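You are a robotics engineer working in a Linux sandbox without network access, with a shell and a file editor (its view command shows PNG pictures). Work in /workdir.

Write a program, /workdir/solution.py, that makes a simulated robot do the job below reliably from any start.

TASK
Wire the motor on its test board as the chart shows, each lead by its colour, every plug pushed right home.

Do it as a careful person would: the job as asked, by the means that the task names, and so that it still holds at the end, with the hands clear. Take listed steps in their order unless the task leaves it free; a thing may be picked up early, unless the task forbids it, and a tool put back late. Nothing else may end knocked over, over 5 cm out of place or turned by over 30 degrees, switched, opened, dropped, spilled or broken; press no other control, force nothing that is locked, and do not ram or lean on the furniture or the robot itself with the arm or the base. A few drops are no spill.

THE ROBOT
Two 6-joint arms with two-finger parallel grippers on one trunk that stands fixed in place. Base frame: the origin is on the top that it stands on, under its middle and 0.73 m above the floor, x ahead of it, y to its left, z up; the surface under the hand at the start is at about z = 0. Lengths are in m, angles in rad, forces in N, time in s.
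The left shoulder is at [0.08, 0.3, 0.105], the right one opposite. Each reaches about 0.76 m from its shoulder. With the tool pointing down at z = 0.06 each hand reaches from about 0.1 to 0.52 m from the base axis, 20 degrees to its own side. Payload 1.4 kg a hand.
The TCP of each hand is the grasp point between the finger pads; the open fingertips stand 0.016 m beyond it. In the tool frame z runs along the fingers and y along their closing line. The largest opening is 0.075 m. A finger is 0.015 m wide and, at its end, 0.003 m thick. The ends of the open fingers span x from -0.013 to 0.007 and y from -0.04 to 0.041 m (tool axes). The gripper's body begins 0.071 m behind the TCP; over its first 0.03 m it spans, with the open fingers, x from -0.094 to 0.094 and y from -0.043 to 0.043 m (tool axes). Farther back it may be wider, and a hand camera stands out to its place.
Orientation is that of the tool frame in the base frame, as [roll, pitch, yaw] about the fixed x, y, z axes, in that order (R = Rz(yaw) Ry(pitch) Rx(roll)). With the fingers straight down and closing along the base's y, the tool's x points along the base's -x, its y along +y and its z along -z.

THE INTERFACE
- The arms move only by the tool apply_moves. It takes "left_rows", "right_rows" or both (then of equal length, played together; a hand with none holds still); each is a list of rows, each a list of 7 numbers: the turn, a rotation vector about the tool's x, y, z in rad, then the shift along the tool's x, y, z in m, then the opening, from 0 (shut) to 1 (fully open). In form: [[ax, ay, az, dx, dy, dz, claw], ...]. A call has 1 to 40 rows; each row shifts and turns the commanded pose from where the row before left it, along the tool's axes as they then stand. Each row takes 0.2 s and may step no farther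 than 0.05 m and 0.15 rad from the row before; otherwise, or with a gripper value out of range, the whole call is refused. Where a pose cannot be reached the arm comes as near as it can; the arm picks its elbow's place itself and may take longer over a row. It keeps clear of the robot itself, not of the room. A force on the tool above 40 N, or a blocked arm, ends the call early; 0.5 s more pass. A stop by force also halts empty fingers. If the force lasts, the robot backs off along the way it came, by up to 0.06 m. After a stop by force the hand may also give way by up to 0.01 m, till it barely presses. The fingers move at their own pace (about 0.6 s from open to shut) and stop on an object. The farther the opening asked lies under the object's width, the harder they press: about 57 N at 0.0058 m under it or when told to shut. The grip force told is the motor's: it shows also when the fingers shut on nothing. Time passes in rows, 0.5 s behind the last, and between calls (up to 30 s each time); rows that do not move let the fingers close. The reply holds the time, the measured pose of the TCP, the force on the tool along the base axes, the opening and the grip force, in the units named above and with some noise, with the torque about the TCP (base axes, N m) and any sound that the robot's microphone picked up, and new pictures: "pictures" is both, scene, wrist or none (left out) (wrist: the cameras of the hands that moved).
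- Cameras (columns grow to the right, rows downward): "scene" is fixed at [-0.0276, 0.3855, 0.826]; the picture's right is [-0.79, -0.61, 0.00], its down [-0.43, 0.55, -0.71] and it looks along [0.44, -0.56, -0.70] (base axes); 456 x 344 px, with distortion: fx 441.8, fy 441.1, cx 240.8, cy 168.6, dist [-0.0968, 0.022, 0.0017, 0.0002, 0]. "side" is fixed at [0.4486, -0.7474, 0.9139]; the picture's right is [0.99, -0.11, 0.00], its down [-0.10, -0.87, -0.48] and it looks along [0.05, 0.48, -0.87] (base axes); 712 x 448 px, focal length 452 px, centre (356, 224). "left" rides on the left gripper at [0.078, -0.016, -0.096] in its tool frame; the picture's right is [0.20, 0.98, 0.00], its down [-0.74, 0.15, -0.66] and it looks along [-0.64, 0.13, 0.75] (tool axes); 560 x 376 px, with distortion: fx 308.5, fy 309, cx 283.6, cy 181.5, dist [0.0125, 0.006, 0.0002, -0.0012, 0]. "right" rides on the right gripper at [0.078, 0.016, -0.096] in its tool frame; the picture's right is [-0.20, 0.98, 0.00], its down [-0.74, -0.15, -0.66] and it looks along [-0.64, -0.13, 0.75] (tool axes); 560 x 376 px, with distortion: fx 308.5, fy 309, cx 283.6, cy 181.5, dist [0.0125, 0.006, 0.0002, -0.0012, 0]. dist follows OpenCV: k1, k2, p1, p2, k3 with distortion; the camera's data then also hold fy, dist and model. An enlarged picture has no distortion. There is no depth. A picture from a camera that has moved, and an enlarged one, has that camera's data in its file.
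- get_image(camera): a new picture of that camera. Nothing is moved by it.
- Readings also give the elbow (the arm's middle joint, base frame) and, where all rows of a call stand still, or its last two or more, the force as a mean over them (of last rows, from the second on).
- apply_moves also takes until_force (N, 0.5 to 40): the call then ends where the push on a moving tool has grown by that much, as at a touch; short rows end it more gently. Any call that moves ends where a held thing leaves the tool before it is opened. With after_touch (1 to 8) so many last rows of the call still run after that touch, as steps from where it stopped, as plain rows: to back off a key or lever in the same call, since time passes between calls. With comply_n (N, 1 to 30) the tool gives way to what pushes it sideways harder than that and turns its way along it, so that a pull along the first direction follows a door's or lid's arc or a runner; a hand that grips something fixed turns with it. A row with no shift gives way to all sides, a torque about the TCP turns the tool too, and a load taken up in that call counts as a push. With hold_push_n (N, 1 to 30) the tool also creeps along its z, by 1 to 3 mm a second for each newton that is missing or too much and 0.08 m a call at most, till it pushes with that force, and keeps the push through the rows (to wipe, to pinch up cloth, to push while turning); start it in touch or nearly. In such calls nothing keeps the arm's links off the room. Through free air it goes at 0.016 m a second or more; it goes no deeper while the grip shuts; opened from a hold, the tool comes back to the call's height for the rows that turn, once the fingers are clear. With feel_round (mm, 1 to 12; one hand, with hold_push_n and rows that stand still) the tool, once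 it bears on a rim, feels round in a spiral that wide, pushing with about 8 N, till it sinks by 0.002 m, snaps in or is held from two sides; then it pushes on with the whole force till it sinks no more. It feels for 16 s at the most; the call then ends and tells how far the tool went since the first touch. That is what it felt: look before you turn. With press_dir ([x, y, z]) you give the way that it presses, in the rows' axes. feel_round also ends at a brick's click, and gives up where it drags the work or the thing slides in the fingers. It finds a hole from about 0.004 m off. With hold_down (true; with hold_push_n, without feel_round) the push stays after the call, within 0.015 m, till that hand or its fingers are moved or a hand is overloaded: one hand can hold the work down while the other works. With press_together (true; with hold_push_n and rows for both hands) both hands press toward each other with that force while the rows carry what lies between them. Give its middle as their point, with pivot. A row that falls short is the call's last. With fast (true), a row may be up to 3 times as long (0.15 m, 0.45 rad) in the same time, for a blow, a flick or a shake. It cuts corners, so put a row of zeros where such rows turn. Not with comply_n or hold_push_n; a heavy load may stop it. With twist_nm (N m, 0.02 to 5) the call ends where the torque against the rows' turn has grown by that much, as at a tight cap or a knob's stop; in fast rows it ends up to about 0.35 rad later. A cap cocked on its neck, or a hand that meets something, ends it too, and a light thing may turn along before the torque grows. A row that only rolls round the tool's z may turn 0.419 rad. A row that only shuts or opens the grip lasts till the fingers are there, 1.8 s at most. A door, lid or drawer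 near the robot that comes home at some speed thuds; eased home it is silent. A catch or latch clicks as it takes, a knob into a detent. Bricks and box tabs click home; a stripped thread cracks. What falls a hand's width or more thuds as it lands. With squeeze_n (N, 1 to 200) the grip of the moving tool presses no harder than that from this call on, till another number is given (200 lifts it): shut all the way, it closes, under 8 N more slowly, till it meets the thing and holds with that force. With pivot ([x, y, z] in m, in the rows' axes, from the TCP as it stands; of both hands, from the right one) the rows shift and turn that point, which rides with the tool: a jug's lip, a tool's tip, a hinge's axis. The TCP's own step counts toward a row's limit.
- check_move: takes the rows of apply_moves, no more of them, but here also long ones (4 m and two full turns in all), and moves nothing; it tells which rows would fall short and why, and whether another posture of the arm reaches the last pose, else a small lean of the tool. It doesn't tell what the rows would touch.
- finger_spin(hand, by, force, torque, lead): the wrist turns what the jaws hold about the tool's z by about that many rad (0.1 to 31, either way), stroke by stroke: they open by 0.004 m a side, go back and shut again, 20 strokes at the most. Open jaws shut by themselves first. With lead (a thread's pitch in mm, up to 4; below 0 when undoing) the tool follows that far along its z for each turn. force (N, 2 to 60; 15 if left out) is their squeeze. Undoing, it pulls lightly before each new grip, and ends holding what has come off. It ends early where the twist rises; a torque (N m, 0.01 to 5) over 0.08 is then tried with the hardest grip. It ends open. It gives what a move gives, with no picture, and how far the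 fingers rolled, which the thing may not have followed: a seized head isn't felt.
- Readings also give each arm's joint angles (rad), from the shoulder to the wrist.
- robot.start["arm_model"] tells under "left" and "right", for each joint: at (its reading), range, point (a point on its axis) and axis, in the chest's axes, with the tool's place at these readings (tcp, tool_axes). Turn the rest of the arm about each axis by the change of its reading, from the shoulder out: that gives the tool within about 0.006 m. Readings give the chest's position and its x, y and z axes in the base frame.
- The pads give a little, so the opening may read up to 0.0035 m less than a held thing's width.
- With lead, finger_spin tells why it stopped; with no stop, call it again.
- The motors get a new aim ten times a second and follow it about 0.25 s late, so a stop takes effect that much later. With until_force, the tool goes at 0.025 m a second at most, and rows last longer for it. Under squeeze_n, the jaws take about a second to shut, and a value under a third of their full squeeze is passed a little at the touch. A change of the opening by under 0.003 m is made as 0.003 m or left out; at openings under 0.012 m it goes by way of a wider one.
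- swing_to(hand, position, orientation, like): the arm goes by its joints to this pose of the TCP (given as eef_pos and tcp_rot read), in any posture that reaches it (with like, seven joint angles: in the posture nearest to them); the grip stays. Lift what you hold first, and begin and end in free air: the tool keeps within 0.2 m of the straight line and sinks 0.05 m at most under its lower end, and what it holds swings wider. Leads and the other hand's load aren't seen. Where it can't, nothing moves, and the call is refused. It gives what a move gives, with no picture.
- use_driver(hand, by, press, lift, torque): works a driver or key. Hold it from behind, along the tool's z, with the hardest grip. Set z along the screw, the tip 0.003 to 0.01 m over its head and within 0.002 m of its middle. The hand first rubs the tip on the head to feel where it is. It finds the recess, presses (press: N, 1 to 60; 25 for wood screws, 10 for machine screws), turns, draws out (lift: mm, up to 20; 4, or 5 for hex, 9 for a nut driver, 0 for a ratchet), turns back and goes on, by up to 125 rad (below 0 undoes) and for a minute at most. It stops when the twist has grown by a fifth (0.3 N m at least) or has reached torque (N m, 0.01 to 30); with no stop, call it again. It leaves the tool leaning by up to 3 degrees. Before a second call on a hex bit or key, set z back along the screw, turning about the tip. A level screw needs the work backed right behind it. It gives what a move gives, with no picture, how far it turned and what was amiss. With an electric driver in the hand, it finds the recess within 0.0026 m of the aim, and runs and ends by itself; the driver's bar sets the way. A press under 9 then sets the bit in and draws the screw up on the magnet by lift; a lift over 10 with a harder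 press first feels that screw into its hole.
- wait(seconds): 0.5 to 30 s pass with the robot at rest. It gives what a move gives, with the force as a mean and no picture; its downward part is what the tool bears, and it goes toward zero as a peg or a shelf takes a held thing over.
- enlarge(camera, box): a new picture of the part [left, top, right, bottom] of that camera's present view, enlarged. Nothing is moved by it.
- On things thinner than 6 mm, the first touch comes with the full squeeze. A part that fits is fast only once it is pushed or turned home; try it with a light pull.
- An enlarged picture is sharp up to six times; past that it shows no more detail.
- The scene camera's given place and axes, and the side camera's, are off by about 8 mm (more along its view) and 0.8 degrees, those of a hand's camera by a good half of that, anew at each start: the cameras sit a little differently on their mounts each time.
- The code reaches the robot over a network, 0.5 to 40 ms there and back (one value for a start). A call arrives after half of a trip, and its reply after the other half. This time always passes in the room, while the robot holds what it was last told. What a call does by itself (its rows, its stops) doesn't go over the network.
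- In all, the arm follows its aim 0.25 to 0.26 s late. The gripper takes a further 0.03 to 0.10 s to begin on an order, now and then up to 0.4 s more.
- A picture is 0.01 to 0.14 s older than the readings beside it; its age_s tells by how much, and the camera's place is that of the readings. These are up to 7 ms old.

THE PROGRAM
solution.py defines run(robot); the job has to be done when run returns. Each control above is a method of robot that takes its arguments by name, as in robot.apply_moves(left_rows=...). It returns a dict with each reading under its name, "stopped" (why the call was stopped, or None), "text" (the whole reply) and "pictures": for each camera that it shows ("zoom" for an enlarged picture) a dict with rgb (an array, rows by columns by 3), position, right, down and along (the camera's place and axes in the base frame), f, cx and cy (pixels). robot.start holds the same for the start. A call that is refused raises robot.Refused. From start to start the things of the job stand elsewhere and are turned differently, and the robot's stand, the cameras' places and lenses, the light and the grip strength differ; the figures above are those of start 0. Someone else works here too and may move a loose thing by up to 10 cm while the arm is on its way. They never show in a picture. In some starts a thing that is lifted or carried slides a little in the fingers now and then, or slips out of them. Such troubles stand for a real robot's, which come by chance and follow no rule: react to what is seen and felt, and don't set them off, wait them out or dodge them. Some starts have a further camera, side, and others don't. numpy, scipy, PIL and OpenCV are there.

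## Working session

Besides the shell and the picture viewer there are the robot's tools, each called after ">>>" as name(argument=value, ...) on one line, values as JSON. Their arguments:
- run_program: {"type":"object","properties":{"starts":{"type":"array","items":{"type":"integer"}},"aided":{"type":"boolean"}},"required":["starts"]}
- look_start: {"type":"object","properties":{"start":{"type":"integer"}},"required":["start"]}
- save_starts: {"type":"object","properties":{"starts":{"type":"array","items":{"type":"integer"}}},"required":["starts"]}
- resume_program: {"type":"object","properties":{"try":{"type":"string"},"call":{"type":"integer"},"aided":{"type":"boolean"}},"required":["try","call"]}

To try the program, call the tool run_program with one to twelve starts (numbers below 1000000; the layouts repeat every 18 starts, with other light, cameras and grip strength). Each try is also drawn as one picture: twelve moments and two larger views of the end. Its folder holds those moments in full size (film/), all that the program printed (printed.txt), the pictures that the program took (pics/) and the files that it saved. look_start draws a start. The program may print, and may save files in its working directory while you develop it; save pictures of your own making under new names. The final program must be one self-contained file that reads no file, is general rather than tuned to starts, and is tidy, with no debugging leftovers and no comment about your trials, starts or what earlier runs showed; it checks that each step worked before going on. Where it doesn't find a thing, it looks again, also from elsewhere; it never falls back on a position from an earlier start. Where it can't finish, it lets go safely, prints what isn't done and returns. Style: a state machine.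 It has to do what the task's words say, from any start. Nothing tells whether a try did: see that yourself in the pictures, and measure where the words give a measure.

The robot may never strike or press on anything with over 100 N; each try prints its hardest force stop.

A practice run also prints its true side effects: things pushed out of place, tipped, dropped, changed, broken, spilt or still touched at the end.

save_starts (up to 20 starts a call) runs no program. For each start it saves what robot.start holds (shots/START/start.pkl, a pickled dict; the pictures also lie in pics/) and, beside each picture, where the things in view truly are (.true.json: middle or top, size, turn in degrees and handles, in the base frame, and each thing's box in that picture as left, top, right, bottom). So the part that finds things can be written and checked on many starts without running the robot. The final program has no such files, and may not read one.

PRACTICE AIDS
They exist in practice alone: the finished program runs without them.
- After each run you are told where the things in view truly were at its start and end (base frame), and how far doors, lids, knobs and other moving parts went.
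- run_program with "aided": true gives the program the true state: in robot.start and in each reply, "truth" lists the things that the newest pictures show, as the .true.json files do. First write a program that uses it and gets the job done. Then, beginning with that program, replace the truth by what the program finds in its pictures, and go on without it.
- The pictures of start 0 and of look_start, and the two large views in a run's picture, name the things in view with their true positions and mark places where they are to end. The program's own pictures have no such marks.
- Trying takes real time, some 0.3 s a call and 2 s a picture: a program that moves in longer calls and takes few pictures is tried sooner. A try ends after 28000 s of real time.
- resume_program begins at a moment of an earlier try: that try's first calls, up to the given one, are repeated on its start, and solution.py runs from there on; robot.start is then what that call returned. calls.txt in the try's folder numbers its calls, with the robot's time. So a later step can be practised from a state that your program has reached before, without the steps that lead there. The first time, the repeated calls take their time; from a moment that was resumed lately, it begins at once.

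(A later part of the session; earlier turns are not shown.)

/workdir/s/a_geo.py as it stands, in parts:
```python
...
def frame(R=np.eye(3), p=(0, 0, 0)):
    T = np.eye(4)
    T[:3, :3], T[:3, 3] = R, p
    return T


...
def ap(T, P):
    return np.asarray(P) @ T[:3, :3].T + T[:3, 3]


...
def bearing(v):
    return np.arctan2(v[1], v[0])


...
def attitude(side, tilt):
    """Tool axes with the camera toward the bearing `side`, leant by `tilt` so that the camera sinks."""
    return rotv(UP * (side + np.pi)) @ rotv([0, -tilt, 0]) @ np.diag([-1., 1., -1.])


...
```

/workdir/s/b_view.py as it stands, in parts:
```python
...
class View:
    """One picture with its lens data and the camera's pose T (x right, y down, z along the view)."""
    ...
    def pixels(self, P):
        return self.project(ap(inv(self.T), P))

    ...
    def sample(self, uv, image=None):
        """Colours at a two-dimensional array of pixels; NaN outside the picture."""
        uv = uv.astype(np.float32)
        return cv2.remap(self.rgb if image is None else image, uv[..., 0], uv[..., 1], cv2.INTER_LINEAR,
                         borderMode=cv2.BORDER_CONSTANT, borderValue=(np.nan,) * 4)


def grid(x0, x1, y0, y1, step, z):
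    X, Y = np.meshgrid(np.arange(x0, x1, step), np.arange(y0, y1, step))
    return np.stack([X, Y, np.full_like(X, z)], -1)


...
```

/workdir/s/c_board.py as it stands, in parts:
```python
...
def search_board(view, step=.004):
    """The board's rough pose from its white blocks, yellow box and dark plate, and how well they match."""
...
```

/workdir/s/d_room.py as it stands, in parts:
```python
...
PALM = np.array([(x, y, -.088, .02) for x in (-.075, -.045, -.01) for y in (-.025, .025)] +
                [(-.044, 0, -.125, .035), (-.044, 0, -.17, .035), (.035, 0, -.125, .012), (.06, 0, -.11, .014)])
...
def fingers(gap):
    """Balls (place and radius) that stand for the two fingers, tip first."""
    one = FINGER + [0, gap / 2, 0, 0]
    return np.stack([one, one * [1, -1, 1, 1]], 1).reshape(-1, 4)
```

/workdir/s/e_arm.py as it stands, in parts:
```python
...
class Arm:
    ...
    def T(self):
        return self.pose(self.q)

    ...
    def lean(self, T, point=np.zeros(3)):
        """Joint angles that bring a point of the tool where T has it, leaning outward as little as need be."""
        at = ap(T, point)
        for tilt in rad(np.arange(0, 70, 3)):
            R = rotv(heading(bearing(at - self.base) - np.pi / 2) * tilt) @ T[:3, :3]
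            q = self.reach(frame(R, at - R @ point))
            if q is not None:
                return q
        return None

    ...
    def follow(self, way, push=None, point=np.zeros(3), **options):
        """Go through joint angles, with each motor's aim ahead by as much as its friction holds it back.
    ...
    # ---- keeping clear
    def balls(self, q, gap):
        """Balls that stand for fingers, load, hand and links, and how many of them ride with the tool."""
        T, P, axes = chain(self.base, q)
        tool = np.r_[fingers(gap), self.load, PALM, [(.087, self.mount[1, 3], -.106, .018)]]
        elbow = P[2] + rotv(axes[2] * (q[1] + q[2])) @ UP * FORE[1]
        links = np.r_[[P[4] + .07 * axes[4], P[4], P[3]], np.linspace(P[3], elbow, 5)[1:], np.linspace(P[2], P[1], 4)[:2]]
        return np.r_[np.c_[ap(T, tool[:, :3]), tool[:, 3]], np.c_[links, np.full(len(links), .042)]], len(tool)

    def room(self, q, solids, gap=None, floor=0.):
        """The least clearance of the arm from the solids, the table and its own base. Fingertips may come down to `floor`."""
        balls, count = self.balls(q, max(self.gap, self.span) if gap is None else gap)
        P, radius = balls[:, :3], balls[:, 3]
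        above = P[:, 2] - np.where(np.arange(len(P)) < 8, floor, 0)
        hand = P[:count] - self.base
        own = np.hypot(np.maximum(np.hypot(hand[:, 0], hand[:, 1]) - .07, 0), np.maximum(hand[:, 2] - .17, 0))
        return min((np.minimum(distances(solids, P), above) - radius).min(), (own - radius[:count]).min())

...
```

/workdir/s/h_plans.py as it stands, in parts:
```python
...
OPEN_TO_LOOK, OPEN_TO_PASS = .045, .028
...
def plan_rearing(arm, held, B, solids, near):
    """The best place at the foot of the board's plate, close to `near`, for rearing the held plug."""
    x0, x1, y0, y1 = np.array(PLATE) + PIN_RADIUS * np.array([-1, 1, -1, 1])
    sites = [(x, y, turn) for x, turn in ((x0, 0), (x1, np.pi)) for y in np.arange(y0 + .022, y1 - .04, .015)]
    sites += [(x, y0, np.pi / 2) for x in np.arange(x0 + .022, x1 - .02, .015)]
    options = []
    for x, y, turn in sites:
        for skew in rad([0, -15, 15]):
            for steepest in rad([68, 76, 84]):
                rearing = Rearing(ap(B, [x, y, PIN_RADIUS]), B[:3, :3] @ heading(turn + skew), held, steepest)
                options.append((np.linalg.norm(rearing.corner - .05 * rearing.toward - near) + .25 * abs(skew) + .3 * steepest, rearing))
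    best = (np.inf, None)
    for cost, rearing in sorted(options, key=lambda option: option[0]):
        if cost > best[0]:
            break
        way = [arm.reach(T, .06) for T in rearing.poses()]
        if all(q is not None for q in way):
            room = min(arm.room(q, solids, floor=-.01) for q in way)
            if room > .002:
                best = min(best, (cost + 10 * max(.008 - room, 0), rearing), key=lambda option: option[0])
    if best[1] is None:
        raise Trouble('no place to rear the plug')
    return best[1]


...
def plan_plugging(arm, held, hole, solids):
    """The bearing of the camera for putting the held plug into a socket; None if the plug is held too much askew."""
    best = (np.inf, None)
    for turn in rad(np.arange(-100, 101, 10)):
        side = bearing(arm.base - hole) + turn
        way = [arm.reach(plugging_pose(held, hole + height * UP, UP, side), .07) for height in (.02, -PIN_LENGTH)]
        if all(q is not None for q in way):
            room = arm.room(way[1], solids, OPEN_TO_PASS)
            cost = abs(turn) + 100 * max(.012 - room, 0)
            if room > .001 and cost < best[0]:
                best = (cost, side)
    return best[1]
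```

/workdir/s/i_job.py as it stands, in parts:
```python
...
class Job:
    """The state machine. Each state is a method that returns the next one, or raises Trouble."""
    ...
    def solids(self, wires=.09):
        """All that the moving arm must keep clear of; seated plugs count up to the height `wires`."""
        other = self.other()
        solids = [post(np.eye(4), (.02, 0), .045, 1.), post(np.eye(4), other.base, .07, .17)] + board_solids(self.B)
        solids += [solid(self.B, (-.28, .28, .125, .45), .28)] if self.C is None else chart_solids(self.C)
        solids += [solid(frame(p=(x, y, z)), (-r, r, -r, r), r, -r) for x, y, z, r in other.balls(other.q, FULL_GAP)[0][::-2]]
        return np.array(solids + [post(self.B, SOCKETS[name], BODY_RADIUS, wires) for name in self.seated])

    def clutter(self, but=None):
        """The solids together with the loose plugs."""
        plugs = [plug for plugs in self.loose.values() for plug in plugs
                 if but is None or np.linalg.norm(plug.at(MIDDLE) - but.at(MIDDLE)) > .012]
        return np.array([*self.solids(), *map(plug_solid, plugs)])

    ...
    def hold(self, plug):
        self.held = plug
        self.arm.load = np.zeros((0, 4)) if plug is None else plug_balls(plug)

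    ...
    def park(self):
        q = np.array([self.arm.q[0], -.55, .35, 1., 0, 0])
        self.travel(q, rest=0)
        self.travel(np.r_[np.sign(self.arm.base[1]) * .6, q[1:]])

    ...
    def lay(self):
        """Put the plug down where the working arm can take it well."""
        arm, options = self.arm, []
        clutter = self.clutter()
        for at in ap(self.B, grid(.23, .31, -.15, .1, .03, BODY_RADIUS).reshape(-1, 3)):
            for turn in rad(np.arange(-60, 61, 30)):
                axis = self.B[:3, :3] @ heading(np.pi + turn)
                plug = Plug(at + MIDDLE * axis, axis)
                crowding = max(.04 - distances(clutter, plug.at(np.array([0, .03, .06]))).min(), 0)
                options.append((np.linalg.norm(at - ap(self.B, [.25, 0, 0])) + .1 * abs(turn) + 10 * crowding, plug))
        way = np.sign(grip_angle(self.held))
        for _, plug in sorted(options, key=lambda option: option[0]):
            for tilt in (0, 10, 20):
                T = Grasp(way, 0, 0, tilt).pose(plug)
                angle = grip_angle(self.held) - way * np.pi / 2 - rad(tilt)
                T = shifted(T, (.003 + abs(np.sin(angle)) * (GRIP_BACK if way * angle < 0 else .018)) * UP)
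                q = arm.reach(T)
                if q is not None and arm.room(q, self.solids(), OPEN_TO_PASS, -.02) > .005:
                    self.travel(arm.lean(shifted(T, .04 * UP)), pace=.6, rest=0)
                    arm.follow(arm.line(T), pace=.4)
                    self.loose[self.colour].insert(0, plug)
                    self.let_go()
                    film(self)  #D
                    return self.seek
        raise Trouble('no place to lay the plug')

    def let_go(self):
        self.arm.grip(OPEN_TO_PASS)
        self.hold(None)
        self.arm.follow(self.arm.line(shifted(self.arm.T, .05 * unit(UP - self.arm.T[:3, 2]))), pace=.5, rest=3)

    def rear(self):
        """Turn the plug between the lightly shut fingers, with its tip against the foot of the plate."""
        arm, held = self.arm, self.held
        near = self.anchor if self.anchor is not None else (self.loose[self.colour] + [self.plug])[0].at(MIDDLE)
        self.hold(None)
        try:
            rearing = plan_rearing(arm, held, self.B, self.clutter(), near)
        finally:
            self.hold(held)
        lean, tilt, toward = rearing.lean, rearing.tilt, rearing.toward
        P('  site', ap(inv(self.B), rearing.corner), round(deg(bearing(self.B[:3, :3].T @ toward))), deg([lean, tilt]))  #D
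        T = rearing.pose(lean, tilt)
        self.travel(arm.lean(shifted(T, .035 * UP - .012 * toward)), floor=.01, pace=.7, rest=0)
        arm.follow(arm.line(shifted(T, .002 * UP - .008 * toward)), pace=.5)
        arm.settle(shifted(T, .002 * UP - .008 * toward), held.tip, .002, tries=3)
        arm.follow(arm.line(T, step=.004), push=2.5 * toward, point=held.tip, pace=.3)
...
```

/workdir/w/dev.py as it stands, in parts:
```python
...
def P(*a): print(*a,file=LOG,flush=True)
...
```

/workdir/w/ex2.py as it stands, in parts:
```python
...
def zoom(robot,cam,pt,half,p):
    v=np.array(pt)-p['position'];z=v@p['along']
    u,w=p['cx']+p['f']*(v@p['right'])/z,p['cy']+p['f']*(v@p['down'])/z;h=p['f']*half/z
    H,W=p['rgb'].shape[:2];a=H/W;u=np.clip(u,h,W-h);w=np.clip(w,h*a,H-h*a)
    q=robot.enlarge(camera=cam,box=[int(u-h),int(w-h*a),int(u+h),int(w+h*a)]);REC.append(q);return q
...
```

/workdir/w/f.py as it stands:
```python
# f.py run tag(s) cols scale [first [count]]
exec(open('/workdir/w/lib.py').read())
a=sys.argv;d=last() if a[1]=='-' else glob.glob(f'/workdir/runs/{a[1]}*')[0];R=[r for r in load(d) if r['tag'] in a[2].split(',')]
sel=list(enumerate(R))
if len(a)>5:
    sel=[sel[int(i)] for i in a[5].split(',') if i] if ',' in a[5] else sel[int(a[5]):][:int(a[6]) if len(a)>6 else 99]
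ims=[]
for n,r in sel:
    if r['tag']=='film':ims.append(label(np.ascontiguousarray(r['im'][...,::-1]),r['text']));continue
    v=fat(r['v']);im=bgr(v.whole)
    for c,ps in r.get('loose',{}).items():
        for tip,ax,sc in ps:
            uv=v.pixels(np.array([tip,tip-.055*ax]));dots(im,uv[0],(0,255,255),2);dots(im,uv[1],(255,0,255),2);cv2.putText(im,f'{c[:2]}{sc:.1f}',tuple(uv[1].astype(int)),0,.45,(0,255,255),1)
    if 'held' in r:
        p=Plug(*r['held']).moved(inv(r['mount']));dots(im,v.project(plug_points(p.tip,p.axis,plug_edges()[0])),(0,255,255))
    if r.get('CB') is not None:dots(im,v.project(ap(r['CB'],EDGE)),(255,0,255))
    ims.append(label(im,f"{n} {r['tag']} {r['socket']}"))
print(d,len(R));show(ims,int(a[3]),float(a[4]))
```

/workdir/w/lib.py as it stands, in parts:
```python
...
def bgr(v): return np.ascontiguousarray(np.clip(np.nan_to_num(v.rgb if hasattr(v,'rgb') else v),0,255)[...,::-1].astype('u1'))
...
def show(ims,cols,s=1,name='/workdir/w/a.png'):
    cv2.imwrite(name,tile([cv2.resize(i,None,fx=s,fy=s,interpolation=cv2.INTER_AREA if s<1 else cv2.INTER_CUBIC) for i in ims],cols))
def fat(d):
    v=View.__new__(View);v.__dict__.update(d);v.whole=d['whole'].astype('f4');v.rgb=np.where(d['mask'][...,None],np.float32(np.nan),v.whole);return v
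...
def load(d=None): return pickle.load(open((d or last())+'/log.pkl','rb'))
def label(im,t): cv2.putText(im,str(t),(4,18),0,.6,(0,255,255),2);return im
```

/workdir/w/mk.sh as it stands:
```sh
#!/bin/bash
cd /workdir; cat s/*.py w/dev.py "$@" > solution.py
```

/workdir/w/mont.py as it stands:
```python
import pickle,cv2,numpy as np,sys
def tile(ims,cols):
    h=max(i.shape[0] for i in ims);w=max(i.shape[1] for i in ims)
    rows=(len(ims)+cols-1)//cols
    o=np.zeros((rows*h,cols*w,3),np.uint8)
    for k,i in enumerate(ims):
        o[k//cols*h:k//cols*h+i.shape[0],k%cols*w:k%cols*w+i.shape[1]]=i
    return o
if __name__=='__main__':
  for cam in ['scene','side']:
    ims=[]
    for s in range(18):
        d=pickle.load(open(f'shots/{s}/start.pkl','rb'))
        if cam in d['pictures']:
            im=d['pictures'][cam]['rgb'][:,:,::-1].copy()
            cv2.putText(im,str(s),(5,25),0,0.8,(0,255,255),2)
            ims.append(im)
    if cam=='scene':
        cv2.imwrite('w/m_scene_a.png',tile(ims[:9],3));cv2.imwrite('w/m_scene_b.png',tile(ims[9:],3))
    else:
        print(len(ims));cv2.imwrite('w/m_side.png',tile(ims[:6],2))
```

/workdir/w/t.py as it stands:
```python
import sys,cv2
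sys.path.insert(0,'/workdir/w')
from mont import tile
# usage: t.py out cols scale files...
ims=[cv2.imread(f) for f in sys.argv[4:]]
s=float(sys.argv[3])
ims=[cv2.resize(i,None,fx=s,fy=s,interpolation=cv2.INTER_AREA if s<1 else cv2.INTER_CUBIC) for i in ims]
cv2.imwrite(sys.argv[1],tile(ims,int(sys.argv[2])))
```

>>> run_program(starts=[13])

```text
start 13: the program ran to its end; ended at 90 s after 50 calls; force stops 0; side effects: tb blue lead b is still touched; picture: runs/027_start13/film.png
truly, at the start (base frame, m): brown lead middle [0.406, -0.268, 0.002]; brown plug middle [0.396, -0.154, 0.006], turned 2.0 degrees; brown plug middle [0.432, -0.157, 0.006], turned -2.0 degrees; blue lead middle [0.194, -0.201, 0.003]; blue plug middle [0.134, -0.103, 0.006], turned 23.0 degrees; blue plug middle [0.167, -0.09, 0.006], turned 21.0 degrees; green lead middle [0.532, -0.261, 0.002]; green plug middle [0.486, -0.156, 0.006], turned 21.0 degrees; green plug middle [0.52, -0.147, 0.006], turned 17.0 degrees; red lead middle [0.359, -0.196, 0.002]; red plug middle [0.343, -0.082, 0.006], turned 62.0 degrees; red plug middle [0.379, -0.083, 0.006], turned 173.0 degrees; white lead middle [0.239, -0.214, 0.003]; white plug middle [0.227, -0.1, 0.006], turned 1.0 degrees; white plug middle [0.262, -0.102, 0.006], turned -3.0 degrees; motor test board middle [0.292, 0.136, 0.048], turned -90.0 degrees
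truly, at the end (base frame, m): brown lead middle [0.406, -0.268, 0.002]; brown plug middle [0.396, -0.154, 0.006], turned 2.0 degrees; brown plug middle [0.432, -0.157, 0.006], turned -2.0 degrees; blue lead middle [0.17, -0.138, 0.034]; blue plug middle [0.104, -0.033, 0.006], turned 19.0 degrees; blue plug middle [0.201, -0.062, 0.056], turned 74.0 degrees; green lead middle [0.532, -0.261, 0.002]; green plug middle [0.486, -0.156, 0.006], turned 21.0 degrees; green plug middle [0.52, -0.147, 0.006], turned 17.0 degrees; red lead middle [0.359, -0.196, 0.002]; red plug middle [0.343, -0.082, 0.006], turned 62.0 degrees; red plug middle [0.379, -0.083, 0.006], turned 173.0 degrees; white lead middle [0.22, -0.176, 0.008]; white plug middle [0.247, -0.059, 0.007], turned 7.0 degrees; white plug middle [0.275, -0.083, 0.006], turned -13.0 degrees; motor test board middle [0.292, 0.136, 0.048], turned -90.0 degrees
```

```bash
cd /workdir; tail -n +7 runs/027*/log.txt | cut -c1-420; python3 w/f.py - film 4 .65
```

```text
plan blue U2 call 26
  plan left [ 0.233 -0.123  0.006] -158 1.63 1 [0. 0. 0.]
pick blue U2 call 26
  lying [1. 0. 0.] 0 1.89
  lying [0. 1. 0.] 0 1.83
  grip 0.0105 [-3.278  1.977 10.161] 89.83675835174877
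rear blue U2 call 36
  site [ 0.167 -0.095  0.002] 180 [68.    21.837]
  wall [ 0.4 -0.5]
  arc 3.5:57/18 2.9:47/25 2.4:39/29 2.1:29/32 1.6:22/34 1.5:12/36
  held [13.032  0.61  42.444] 34.3 0.2 0.66
aim blue U2 call 49
TROUBLE the plug is held askew
cpu 15.319667577
/workdir/runs/027_start13 2
```

View /workdir/w/a.png

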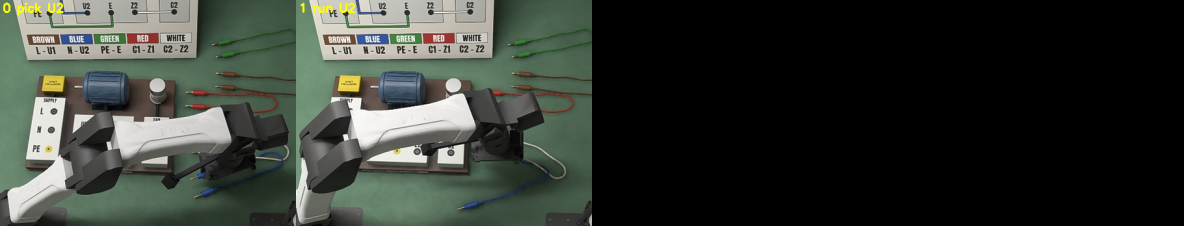

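```bash
cd /workdir; python3 - <<'E'
s=open('s/e_arm.py').read()
s=s.replace("def balls(self, q, gap):","def balls(self, q, gap, laden=True):").replace("tool = np.r_[fingers(gap), self.load, PALM,","tool = np.r_[fingers(gap), self.load[:None if laden else 0], PALM,")
s=s.replace("def room(self, q, solids, gap=None, floor=0.):","def room(self, q, solids, gap=None, floor=0., laden=True):").replace("if gap is None else gap)","if gap is None else gap, laden)")
open('s/e_arm.py','w').write(s)
s=open('s/h_plans.py').read()
s=s.replace("arm.room(q, solids, floor=-.01) for","arm.room(q, solids, floor=-.01, laden=False) for").replace("arm.room(way[1], solids, OPEN_TO_PASS)","arm.room(way[1], solids, OPEN_TO_PASS, laden=False)")
open('s/h_plans.py','w').write(s)
s=open('s/i_job.py').read()
s=s.replace("""        self.hold(None)
        try:
            rearing = plan_rearing(arm, held, self.B, self.clutter(), near)
        finally:
            self.hold(held)
""","""        rearing = plan_rearing(arm, held, self.B, self.clutter(), near)
""").replace("arm.room(q, self.solids(), OPEN_TO_PASS, -.02) > .005","arm.room(q, self.solids(), OPEN_TO_PASS, -.02, False) > .005")
open('s/i_job.py','w').write(s)
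E
w/mk.sh
```

```text
(no output)
```

>>> run_program(starts=[13])

```text
start 13: the program ran to its end; ended at 338 s after 173 calls; force stops 0; side effects: none; picture: runs/028_start13/film.png
truly, at the start (base frame, m): brown lead middle [0.406, -0.268, 0.002]; brown plug middle [0.396, -0.154, 0.006], turned 2.0 degrees; brown plug middle [0.432, -0.157, 0.006], turned -2.0 degrees; blue lead middle [0.194, -0.201, 0.003]; blue plug middle [0.134, -0.103, 0.006], turned 23.0 degrees; blue plug middle [0.167, -0.09, 0.006], turned 21.0 degrees; green lead middle [0.532, -0.261, 0.002]; green plug middle [0.486, -0.156, 0.006], turned 21.0 degrees; green plug middle [0.52, -0.147, 0.006], turned 17.0 degrees; red lead middle [0.359, -0.196, 0.002]; red plug middle [0.343, -0.082, 0.006], turned 62.0 degrees; red plug middle [0.379, -0.083, 0.006], turned 173.0 degrees; white lead middle [0.239, -0.214, 0.003]; white plug middle [0.227, -0.1, 0.006], turned 1.0 degrees; white plug middle [0.262, -0.102, 0.006], turned -3.0 degrees; motor test board middle [0.292, 0.136, 0.048], turned -90.0 degrees
truly, at the end (base frame, m): brown lead middle [0.406, -0.268, 0.002]; brown plug middle [0.396, -0.154, 0.006], turned 2.0 degrees; brown plug middle [0.432, -0.157, 0.006], turned -2.0 degrees; blue lead middle [0.202, 0.085, 0.062]; blue plug middle [0.064, 0.034, 0.007], turned 132.0 degrees; green lead middle [0.532, -0.261, 0.002]; green plug middle [0.486, -0.156, 0.006], turned 21.0 degrees; green plug middle [0.52, -0.147, 0.006], turned 17.0 degrees; red lead middle [0.359, -0.196, 0.002]; red plug middle [0.343, -0.082, 0.006], turned 62.0 degrees; red plug middle [0.379, -0.083, 0.006], turned 173.0 degrees; white lead middle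 [0.222, 0.009, 0.051]; white plug middle [0.314, -0.036, 0.026], turned -29.0 degrees; white plug middle [0.301, -0.063, 0.011], turned -2.0 degrees; motor test board middle [0.292, 0.136, 0.048], turned -90.0 degrees
Not done: no loose blue plug is seen
```

```bash
cd /workdir; tail -n +12 runs/028*/log.txt | cut -c1-420; python3 w/f.py - film 4 .65
```

```text
  grip 0.0105 [-3.526  3.34  11.162] 90.03196958043068
rear blue U2 call 36
  site [ 0.167 -0.095  0.002] 180 [68.    22.032]
  wall [-1.8 -0.3]
  arc 3.5:58/18 3.0:46/25 2.2:38/29 2.0:30/33 1.7:21/33 1.5:11/34
  held [ 9.219  0.613 41.788] 30.1 0.1 0.58
aim blue U2 call 49
  held [ 9.229  0.681 41.911] 30.5 0.2 0.64
  board [-0.108  0.903  0.672] [ 0.017 -0.073  0.383] [1.   1.   1.   0.7  1.   0.95 1.   1.   0.65 0.55]
  aimed 0.6 [-0.1  0.3 -3.9  0.2 -0.4 -0.4]
enter blue U2 call 56
  enter [ 0.3  1.   3.8  0.4  0.1 -0.3]
press blue U2 call 58
  press 8 [ 0.6  0.5 10.1 -0.2 -0.2 -0.2] False
  press 13 [ 1.1 -0.  11.8 -0.2 -0.2 -0.1] False
  press 17 [ 2.  -1.3 14.1 -0.6 -0.4 -0.1] False
  press 20 [ 2.4 -2.3 15.1 -0.7 -0.6 -0.2] False
  press 24 [ 2.8 -2.5 19.5 -0.9 -0.7 -0.3] True
choose blue U2 call 68
seek blue N call 68
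TROUBLE no loose blue plug is seen
choose blue N call 85
seek blue N call 85
TROUBLE no loose blue plug is seen
choose blue N call 100
seek blue N call 100
TROUBLE no loose blue plug is seen
choose blue N call 115
seek blue N call 115
TROUBLE no loose blue plug is seen
choose blue N call 130
seek blue N call 130
TROUBLE no loose blue plug is seen
choose blue N call 145
seek blue N call 145
TROUBLE no loose blue plug is seen
choose blue N call 160
seek blue N call 160
TROUBLE no loose blue plug is seen
cpu 54.316392257
/workdir/runs/028_start13 9
```

View /workdir/w/a.png

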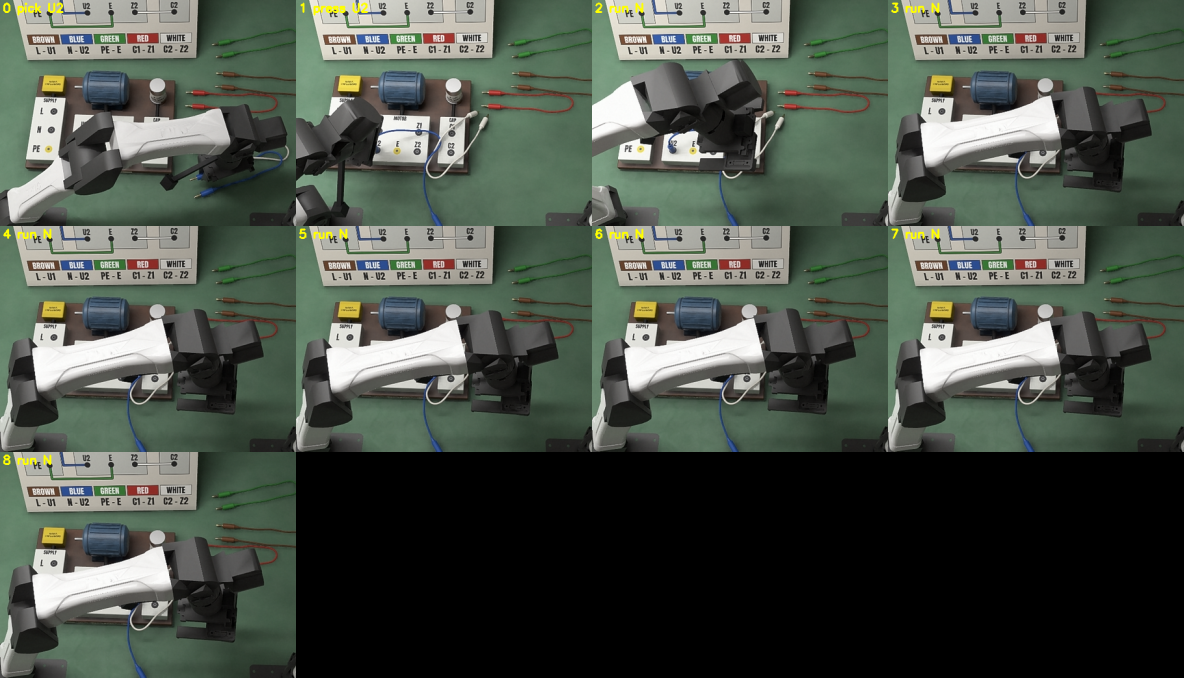

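```bash
cd /workdir; ls runs/028*/film; python3 w/f.py - film,held,board,enter,seated 3 .8 0,3,4,5,6,7; cp w/a.png w/b.png; python3 w/t.py w/a.png 2 1 $(ls runs/028*/film/* | sed -n '4p;$p')
```

```text
00_0s.png
01_22s.png
02_44s.png
03_69s.png
04_85s.png
05_105s.png
06_127s.png
07_155s.png
08_191s.png
09_247s.png
10_296s.png
11_338s.png
/workdir/runs/028_start13 14
```

View /workdir/w/b.png

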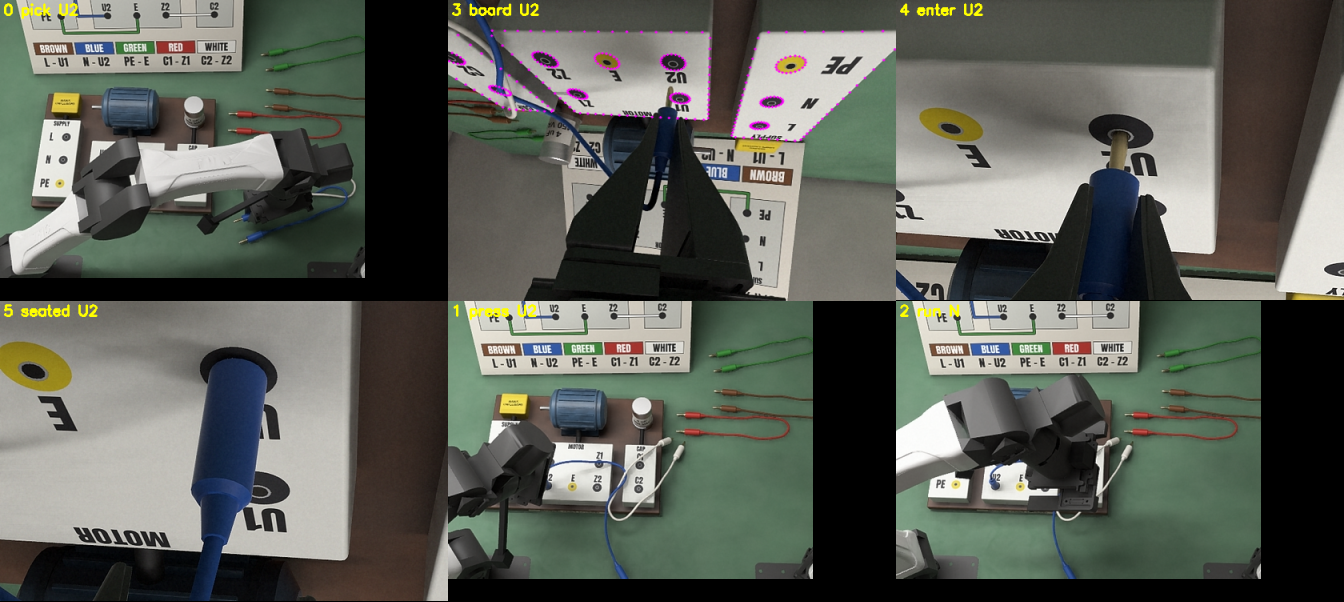

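View /workdir/w/a.png

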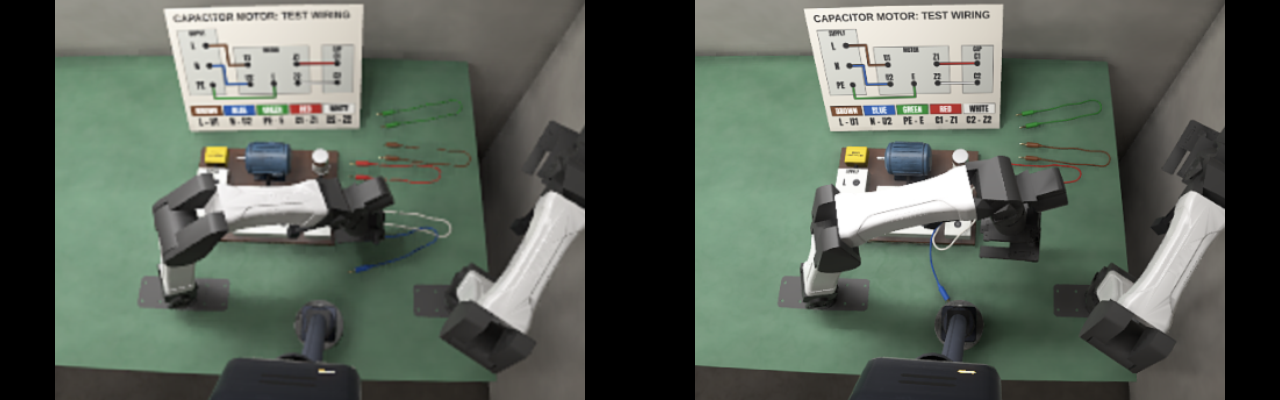

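```bash
cd /workdir; python3 - <<'E'
exec(open('w/lib.py').read())
ims=[]
for s in range(18):
    d=pickle.load(open(f'shots/{s}/start.pkl','rb'));v=View(d['pictures']['scene']);sc,B=search_board(v)
    G=grid(.12,.58,-.3,.36,.0025,.004)[::-1]
    for cam in('scene','side'):
        v=View(d['pictures'][cam]);ims.append(label(bgr(v.sample(v.pixels(ap(B,G)))*1.3),s))
show(ims,9,.95)
E
```

```text
(no output)
```

View /workdir/w/a.png

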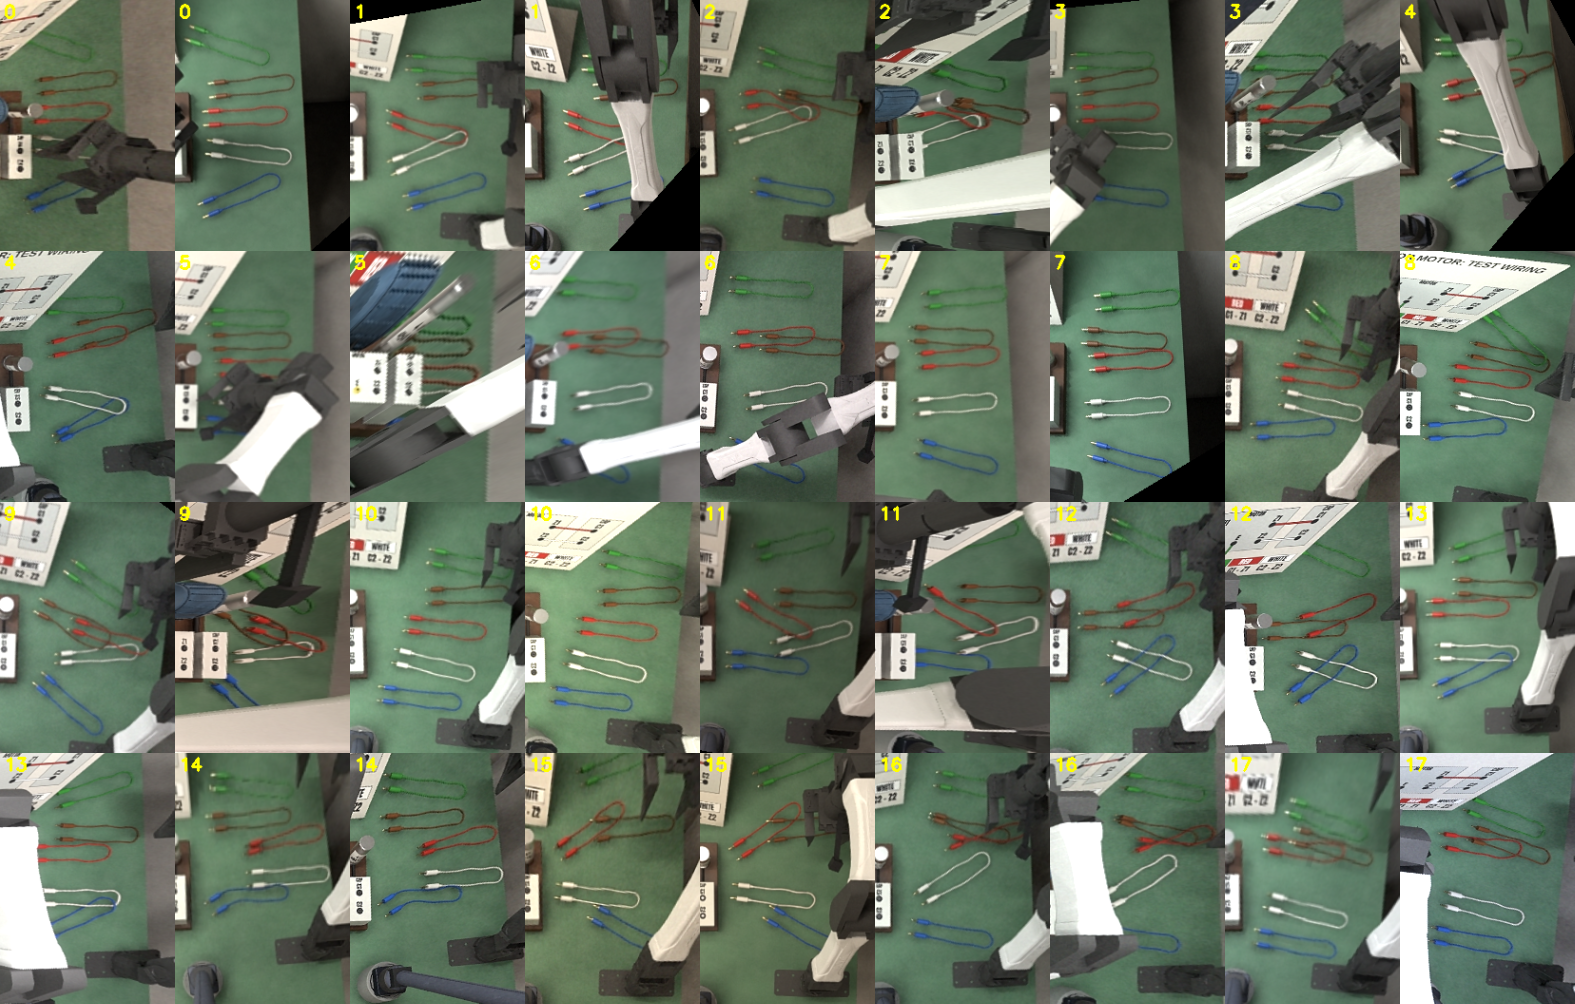

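```bash
cd /workdir; cat > w/x6.py <<'E'
def run(robot):
    job=Job(robot);sc,job.B=search_board(View(robot.start['pictures']['scene']));job.worker=job.arms[0];job.arm=job.arms[1];job.park()
    v=View(robot.start['pictures']['scene'])
    for Y in(-.06,.1):
        pt=ap(job.B,[.35,Y,0]);u,w=v.pixels(pt);h=v.f[0]*.15/np.linalg.norm(pt-v.T[:3,3]);H=h*2/3
        robot.enlarge(camera='scene',box=[int(u-h),int(w-H),int(u+h),int(w+H)])
E
w/mk.sh w/x6.py
```

```text
(no output)
```

>>> run_program(starts=[9,12])

```text
start 9: the program ran to its end; ended at 8 s after 5 calls; force stops 0; side effects: none; picture: runs/029_start9/film.png
truly, at the start (base frame, m): brown lead middle [0.389, -0.2, 0.004]; brown plug middle [0.412, -0.09, 0.006], turned 160.0 degrees; brown plug middle [0.446, -0.102, 0.006], turned -19.0 degrees; blue lead middle [0.171, -0.211, 0.002]; blue plug middle [0.219, -0.107, 0.006], turned -32.0 degrees; blue plug middle [0.249, -0.128, 0.006], turned -32.0 degrees; green lead middle [0.486, -0.265, 0.002]; green plug middle [0.523, -0.156, 0.006], turned -22.0 degrees; green plug middle [0.555, -0.173, 0.006], turned -26.0 degrees; red lead middle [0.37, -0.299, 0.004]; red plug middle [0.379, -0.186, 0.006], turned -10.0 degrees; red plug middle [0.408, -0.191, 0.006], turned -13.0 degrees; white lead middle [0.331, -0.273, 0.002]; white plug middle [0.296, -0.163, 0.006], turned 12.0 degrees; white plug middle [0.32, -0.161, 0.006], turned -170.0 degrees; motor test board middle [0.326, 0.131, 0.048], turned -85.0 degrees
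truly, at the end (base frame, m): brown lead middle [0.389, -0.2, 0.004]; brown plug middle [0.412, -0.09, 0.006], turned 160.0 degrees; brown plug middle [0.446, -0.102, 0.006], turned -19.0 degrees; blue lead middle [0.171, -0.211, 0.002]; blue plug middle [0.219, -0.107, 0.006], turned -32.0 degrees; blue plug middle [0.249, -0.128, 0.006], turned -32.0 degrees; green lead middle [0.486, -0.265, 0.002]; green plug middle [0.523, -0.156, 0.006], turned -22.0 degrees; green plug middle [0.555, -0.173, 0.006], turned -26.0 degrees; red lead middle [0.37, -0.299, 0.004]; red plug middle [0.379, -0.186, 0.006], turned -10.0 degrees; red plug middle [0.408, -0.191, 0.006], turned -13.0 degrees; white lead middle [0.331, -0.273, 0.002]; white plug middle [0.296, -0.163, 0.006], turned 12.0 degrees; white plug middle [0.32, -0.161, 0.006], turned -170.0 degrees; motor test board middle [0.326, 0.131, 0.048], turned -85.0 degrees

start 12: the program ran to its end; ended at 7 s after 5 calls; force stops 0; side effects: none; picture: runs/029_start12/film.png
truly, at the start (base frame, m): brown lead middle [0.376, -0.208, 0.003]; brown plug middle [0.357, -0.094, 0.006], turned 179.0 degrees; brown plug middle [0.393, -0.096, 0.006], turned -179.0 degrees; blue lead middle [0.274, -0.248, 0.004]; blue plug middle [0.193, -0.166, 0.006], turned -170.0 degrees; blue plug middle [0.223, -0.145, 0.006], turned -146.0 degrees; green lead middle [0.554, -0.283, 0.002]; green plug middle [0.586, -0.173, 0.006], turned -19.0 degrees; green plug middle [0.618, -0.188, 0.006], turned -23.0 degrees; red lead middle [0.422, -0.297, 0.002]; red plug middle [0.363, -0.198, 0.006], turned 18.0 degrees; red plug middle [0.411, -0.182, 0.006], turned -168.0 degrees; white lead middle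 [0.256, -0.279, 0.004]; white plug middle [0.276, -0.166, 0.006], turned 146.0 degrees; white plug middle [0.311, -0.178, 0.006], turned 160.0 degrees; motor test board middle [0.341, 0.121, 0.048], turned -92.0 degrees
truly, at the end (base frame, m): brown lead middle [0.376, -0.208, 0.003]; brown plug middle [0.357, -0.094, 0.006], turned 179.0 degrees; brown plug middle [0.393, -0.096, 0.006], turned -179.0 degrees; blue lead middle [0.274, -0.248, 0.004]; blue plug middle [0.193, -0.166, 0.006], turned -170.0 degrees; blue plug middle [0.223, -0.145, 0.006], turned -146.0 degrees; green lead middle [0.554, -0.283, 0.002]; green plug middle [0.586, -0.173, 0.006], turned -19.0 degrees; green plug middle [0.618, -0.188, 0.006], turned -23.0 degrees; red lead middle [0.422, -0.297, 0.002]; red plug middle [0.363, -0.198, 0.006], turned 18.0 degrees; red plug middle [0.411, -0.182, 0.006], turned -168.0 degrees; white lead middle [0.256, -0.279, 0.004]; white plug middle [0.276, -0.166, 0.006], turned 146.0 degrees; white plug middle [0.311, -0.178, 0.006], turned 160.0 degrees; motor test board middle [0.341, 0.121, 0.048], turned -92.0 degrees
```

```bash
cd /workdir; python3 - <<'E'
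exec(open('w/lib.py').read())
ims=[cv2.imread(f) for d in sorted(glob.glob('runs/*'))[-2:] for f in sorted(glob.glob(d+'/pics/*zoom.png'))]
R=[r for r in load('runs/028_start13') if r['tag']=='seek']
ims+=[cv2.resize(bgr(fat(R[0]['v']).whole)[20:160,:210],(560,373),interpolation=cv2.INTER_CUBIC)]
show(ims,3,.95)
E
```

```text
(no output)
```

View /workdir/w/a.png

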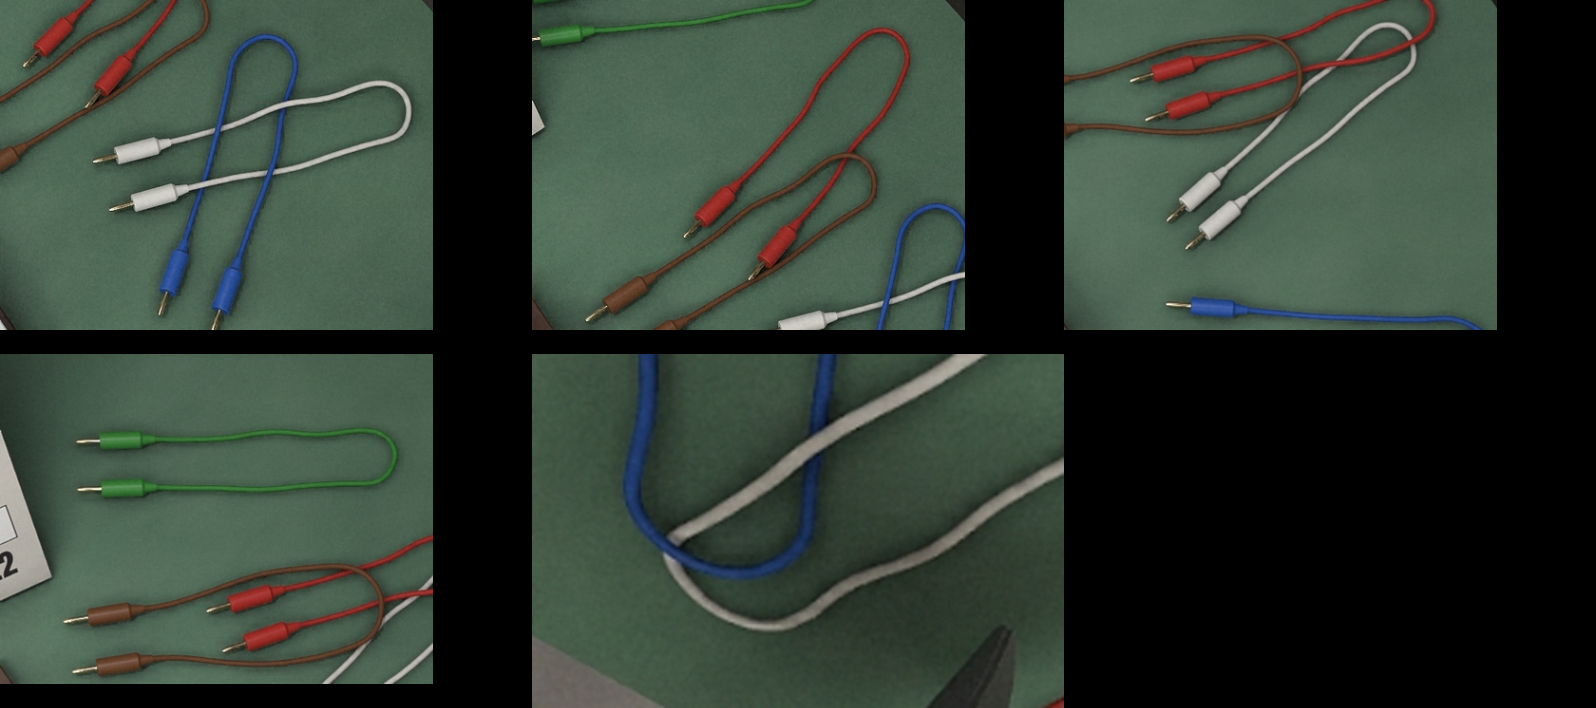

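```bash
cd /workdir; sed -i 's/for tilt in rad(np.arange(0, 70, 3)):/for tilt in rad(np.arange(0, 110, 3)):/' s/e_arm.py; cat > w/x7.py <<'E'
def both(job,text):
    for cam in('scene','side'):
        im=np.asarray(job.robot.get_image(camera=cam)['pictures'][cam]['rgb']).astype('u1');REC.append(dict(tag=cam,im=im,text=text))
def rear(self):
    arm=self.arm;p=arm.T[:3,3].copy();p+=.04*self.B[:3,0]
    def at(p,z):
        p=np.array([p[0],p[1],z]);return arm.lean(frame(attitude(bearing(arm.base-p),0),p))
    for z in(.15,.25,.33,.41,.5):
        q=at(p,z);P(z,q);arm.follow([q],pace=.4,rest=4);both(self,str(z))
    s=ap(self.B,[-.33,0,0])
    arm.follow([at(s,.5)],pace=.4,rest=8);both(self,'over')
    for z,X in((.38,-.33),(.3,-.3),(.2,-.26),(.1,-.22),(.03,-.2)):
        arm.follow([at(ap(self.B,[X,0,0]),z)],pace=.4,rest=4);both(self,str(z))
    return None
Job.rear=rear
E
sed -i "s/if r\['tag'\]=='film':/if 'im' in r:/" w/f.py; w/mk.sh w/x7.py
```

```text
(no output)
```

>>> run_program(starts=[13])

```text
start 13: the program ran to its end; ended at 113 s after 69 calls; force stops 0; side effects: tb blue lead b is still touched; picture: runs/030_start13/film.png
truly, at the start (base frame, m): brown lead middle [0.406, -0.268, 0.002]; brown plug middle [0.396, -0.154, 0.006], turned 2.0 degrees; brown plug middle [0.432, -0.157, 0.006], turned -2.0 degrees; blue lead middle [0.194, -0.201, 0.003]; blue plug middle [0.134, -0.103, 0.006], turned 23.0 degrees; blue plug middle [0.167, -0.09, 0.006], turned 21.0 degrees; green lead middle [0.532, -0.261, 0.002]; green plug middle [0.486, -0.156, 0.006], turned 21.0 degrees; green plug middle [0.52, -0.147, 0.006], turned 17.0 degrees; red lead middle [0.359, -0.196, 0.002]; red plug middle [0.343, -0.082, 0.006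], turned 62.0 degrees; red plug middle [0.379, -0.083, 0.006], turned 173.0 degrees; white lead middle [0.239, -0.214, 0.003]; white plug middle [0.227, -0.1, 0.006], turned 1.0 degrees; white plug middle [0.262, -0.102, 0.006], turned -3.0 degrees; motor test board middle [0.292, 0.136, 0.048], turned -90.0 degrees
truly, at the end (base frame, m): brown lead middle [0.406, -0.268, 0.002]; brown plug middle [0.396, -0.154, 0.006], turned 2.0 degrees; brown plug middle [0.432, -0.157, 0.006], turned -2.0 degrees; blue lead middle [0.313, 0.407, 0.006]; blue plug middle [0.408, 0.509, 0.006], turned 125.0 degrees; blue plug middle [0.29, 0.334, 0.021], turned 102.0 degrees; green lead middle [0.532, -0.261, 0.002]; green plug middle [0.486, -0.156, 0.006], turned 21.0 degrees; green plug middle [0.52, -0.147, 0.006], turned 17.0 degrees; red lead middle [0.359, -0.196, 0.002]; red plug middle [0.343, -0.082, 0.006], turned 62.0 degrees; red plug middle [0.379, -0.083, 0.006], turned 173.0 degrees; white lead middle [0.174, -0.166, 0.004]; white plug middle [0.257, -0.096, 0.006], turned 138.0 degrees; white plug middle [0.275, -0.11, 0.008], turned 25.0 degrees; motor test board middle [0.292, 0.136, 0.048], turned -90.0 degrees
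```

```bash
cd /workdir; tail -n 7 runs/030*/log.txt | cut -c1-420; python3 w/f.py - scene 4 .8; cp w/a.png w/b.png;  python3 w/f.py - side 4 .55
```

```text
rear blue U2 call 35
0.15 [-1.332  0.744 -0.888  1.452  0.    -0.   ]
0.25 [-1.332  0.509 -0.857  1.343  0.    -0.   ]
0.33 [-1.332  0.295 -0.73   1.116  0.    -0.   ]
0.41 [-1.332  0.231 -0.82   1.008  0.    -0.   ]
0.5 [-1.332  0.105 -0.712  0.659  0.    -0.   ]
cpu 14.663489601
/workdir/runs/030_start13 11
/workdir/runs/030_start13 11
```

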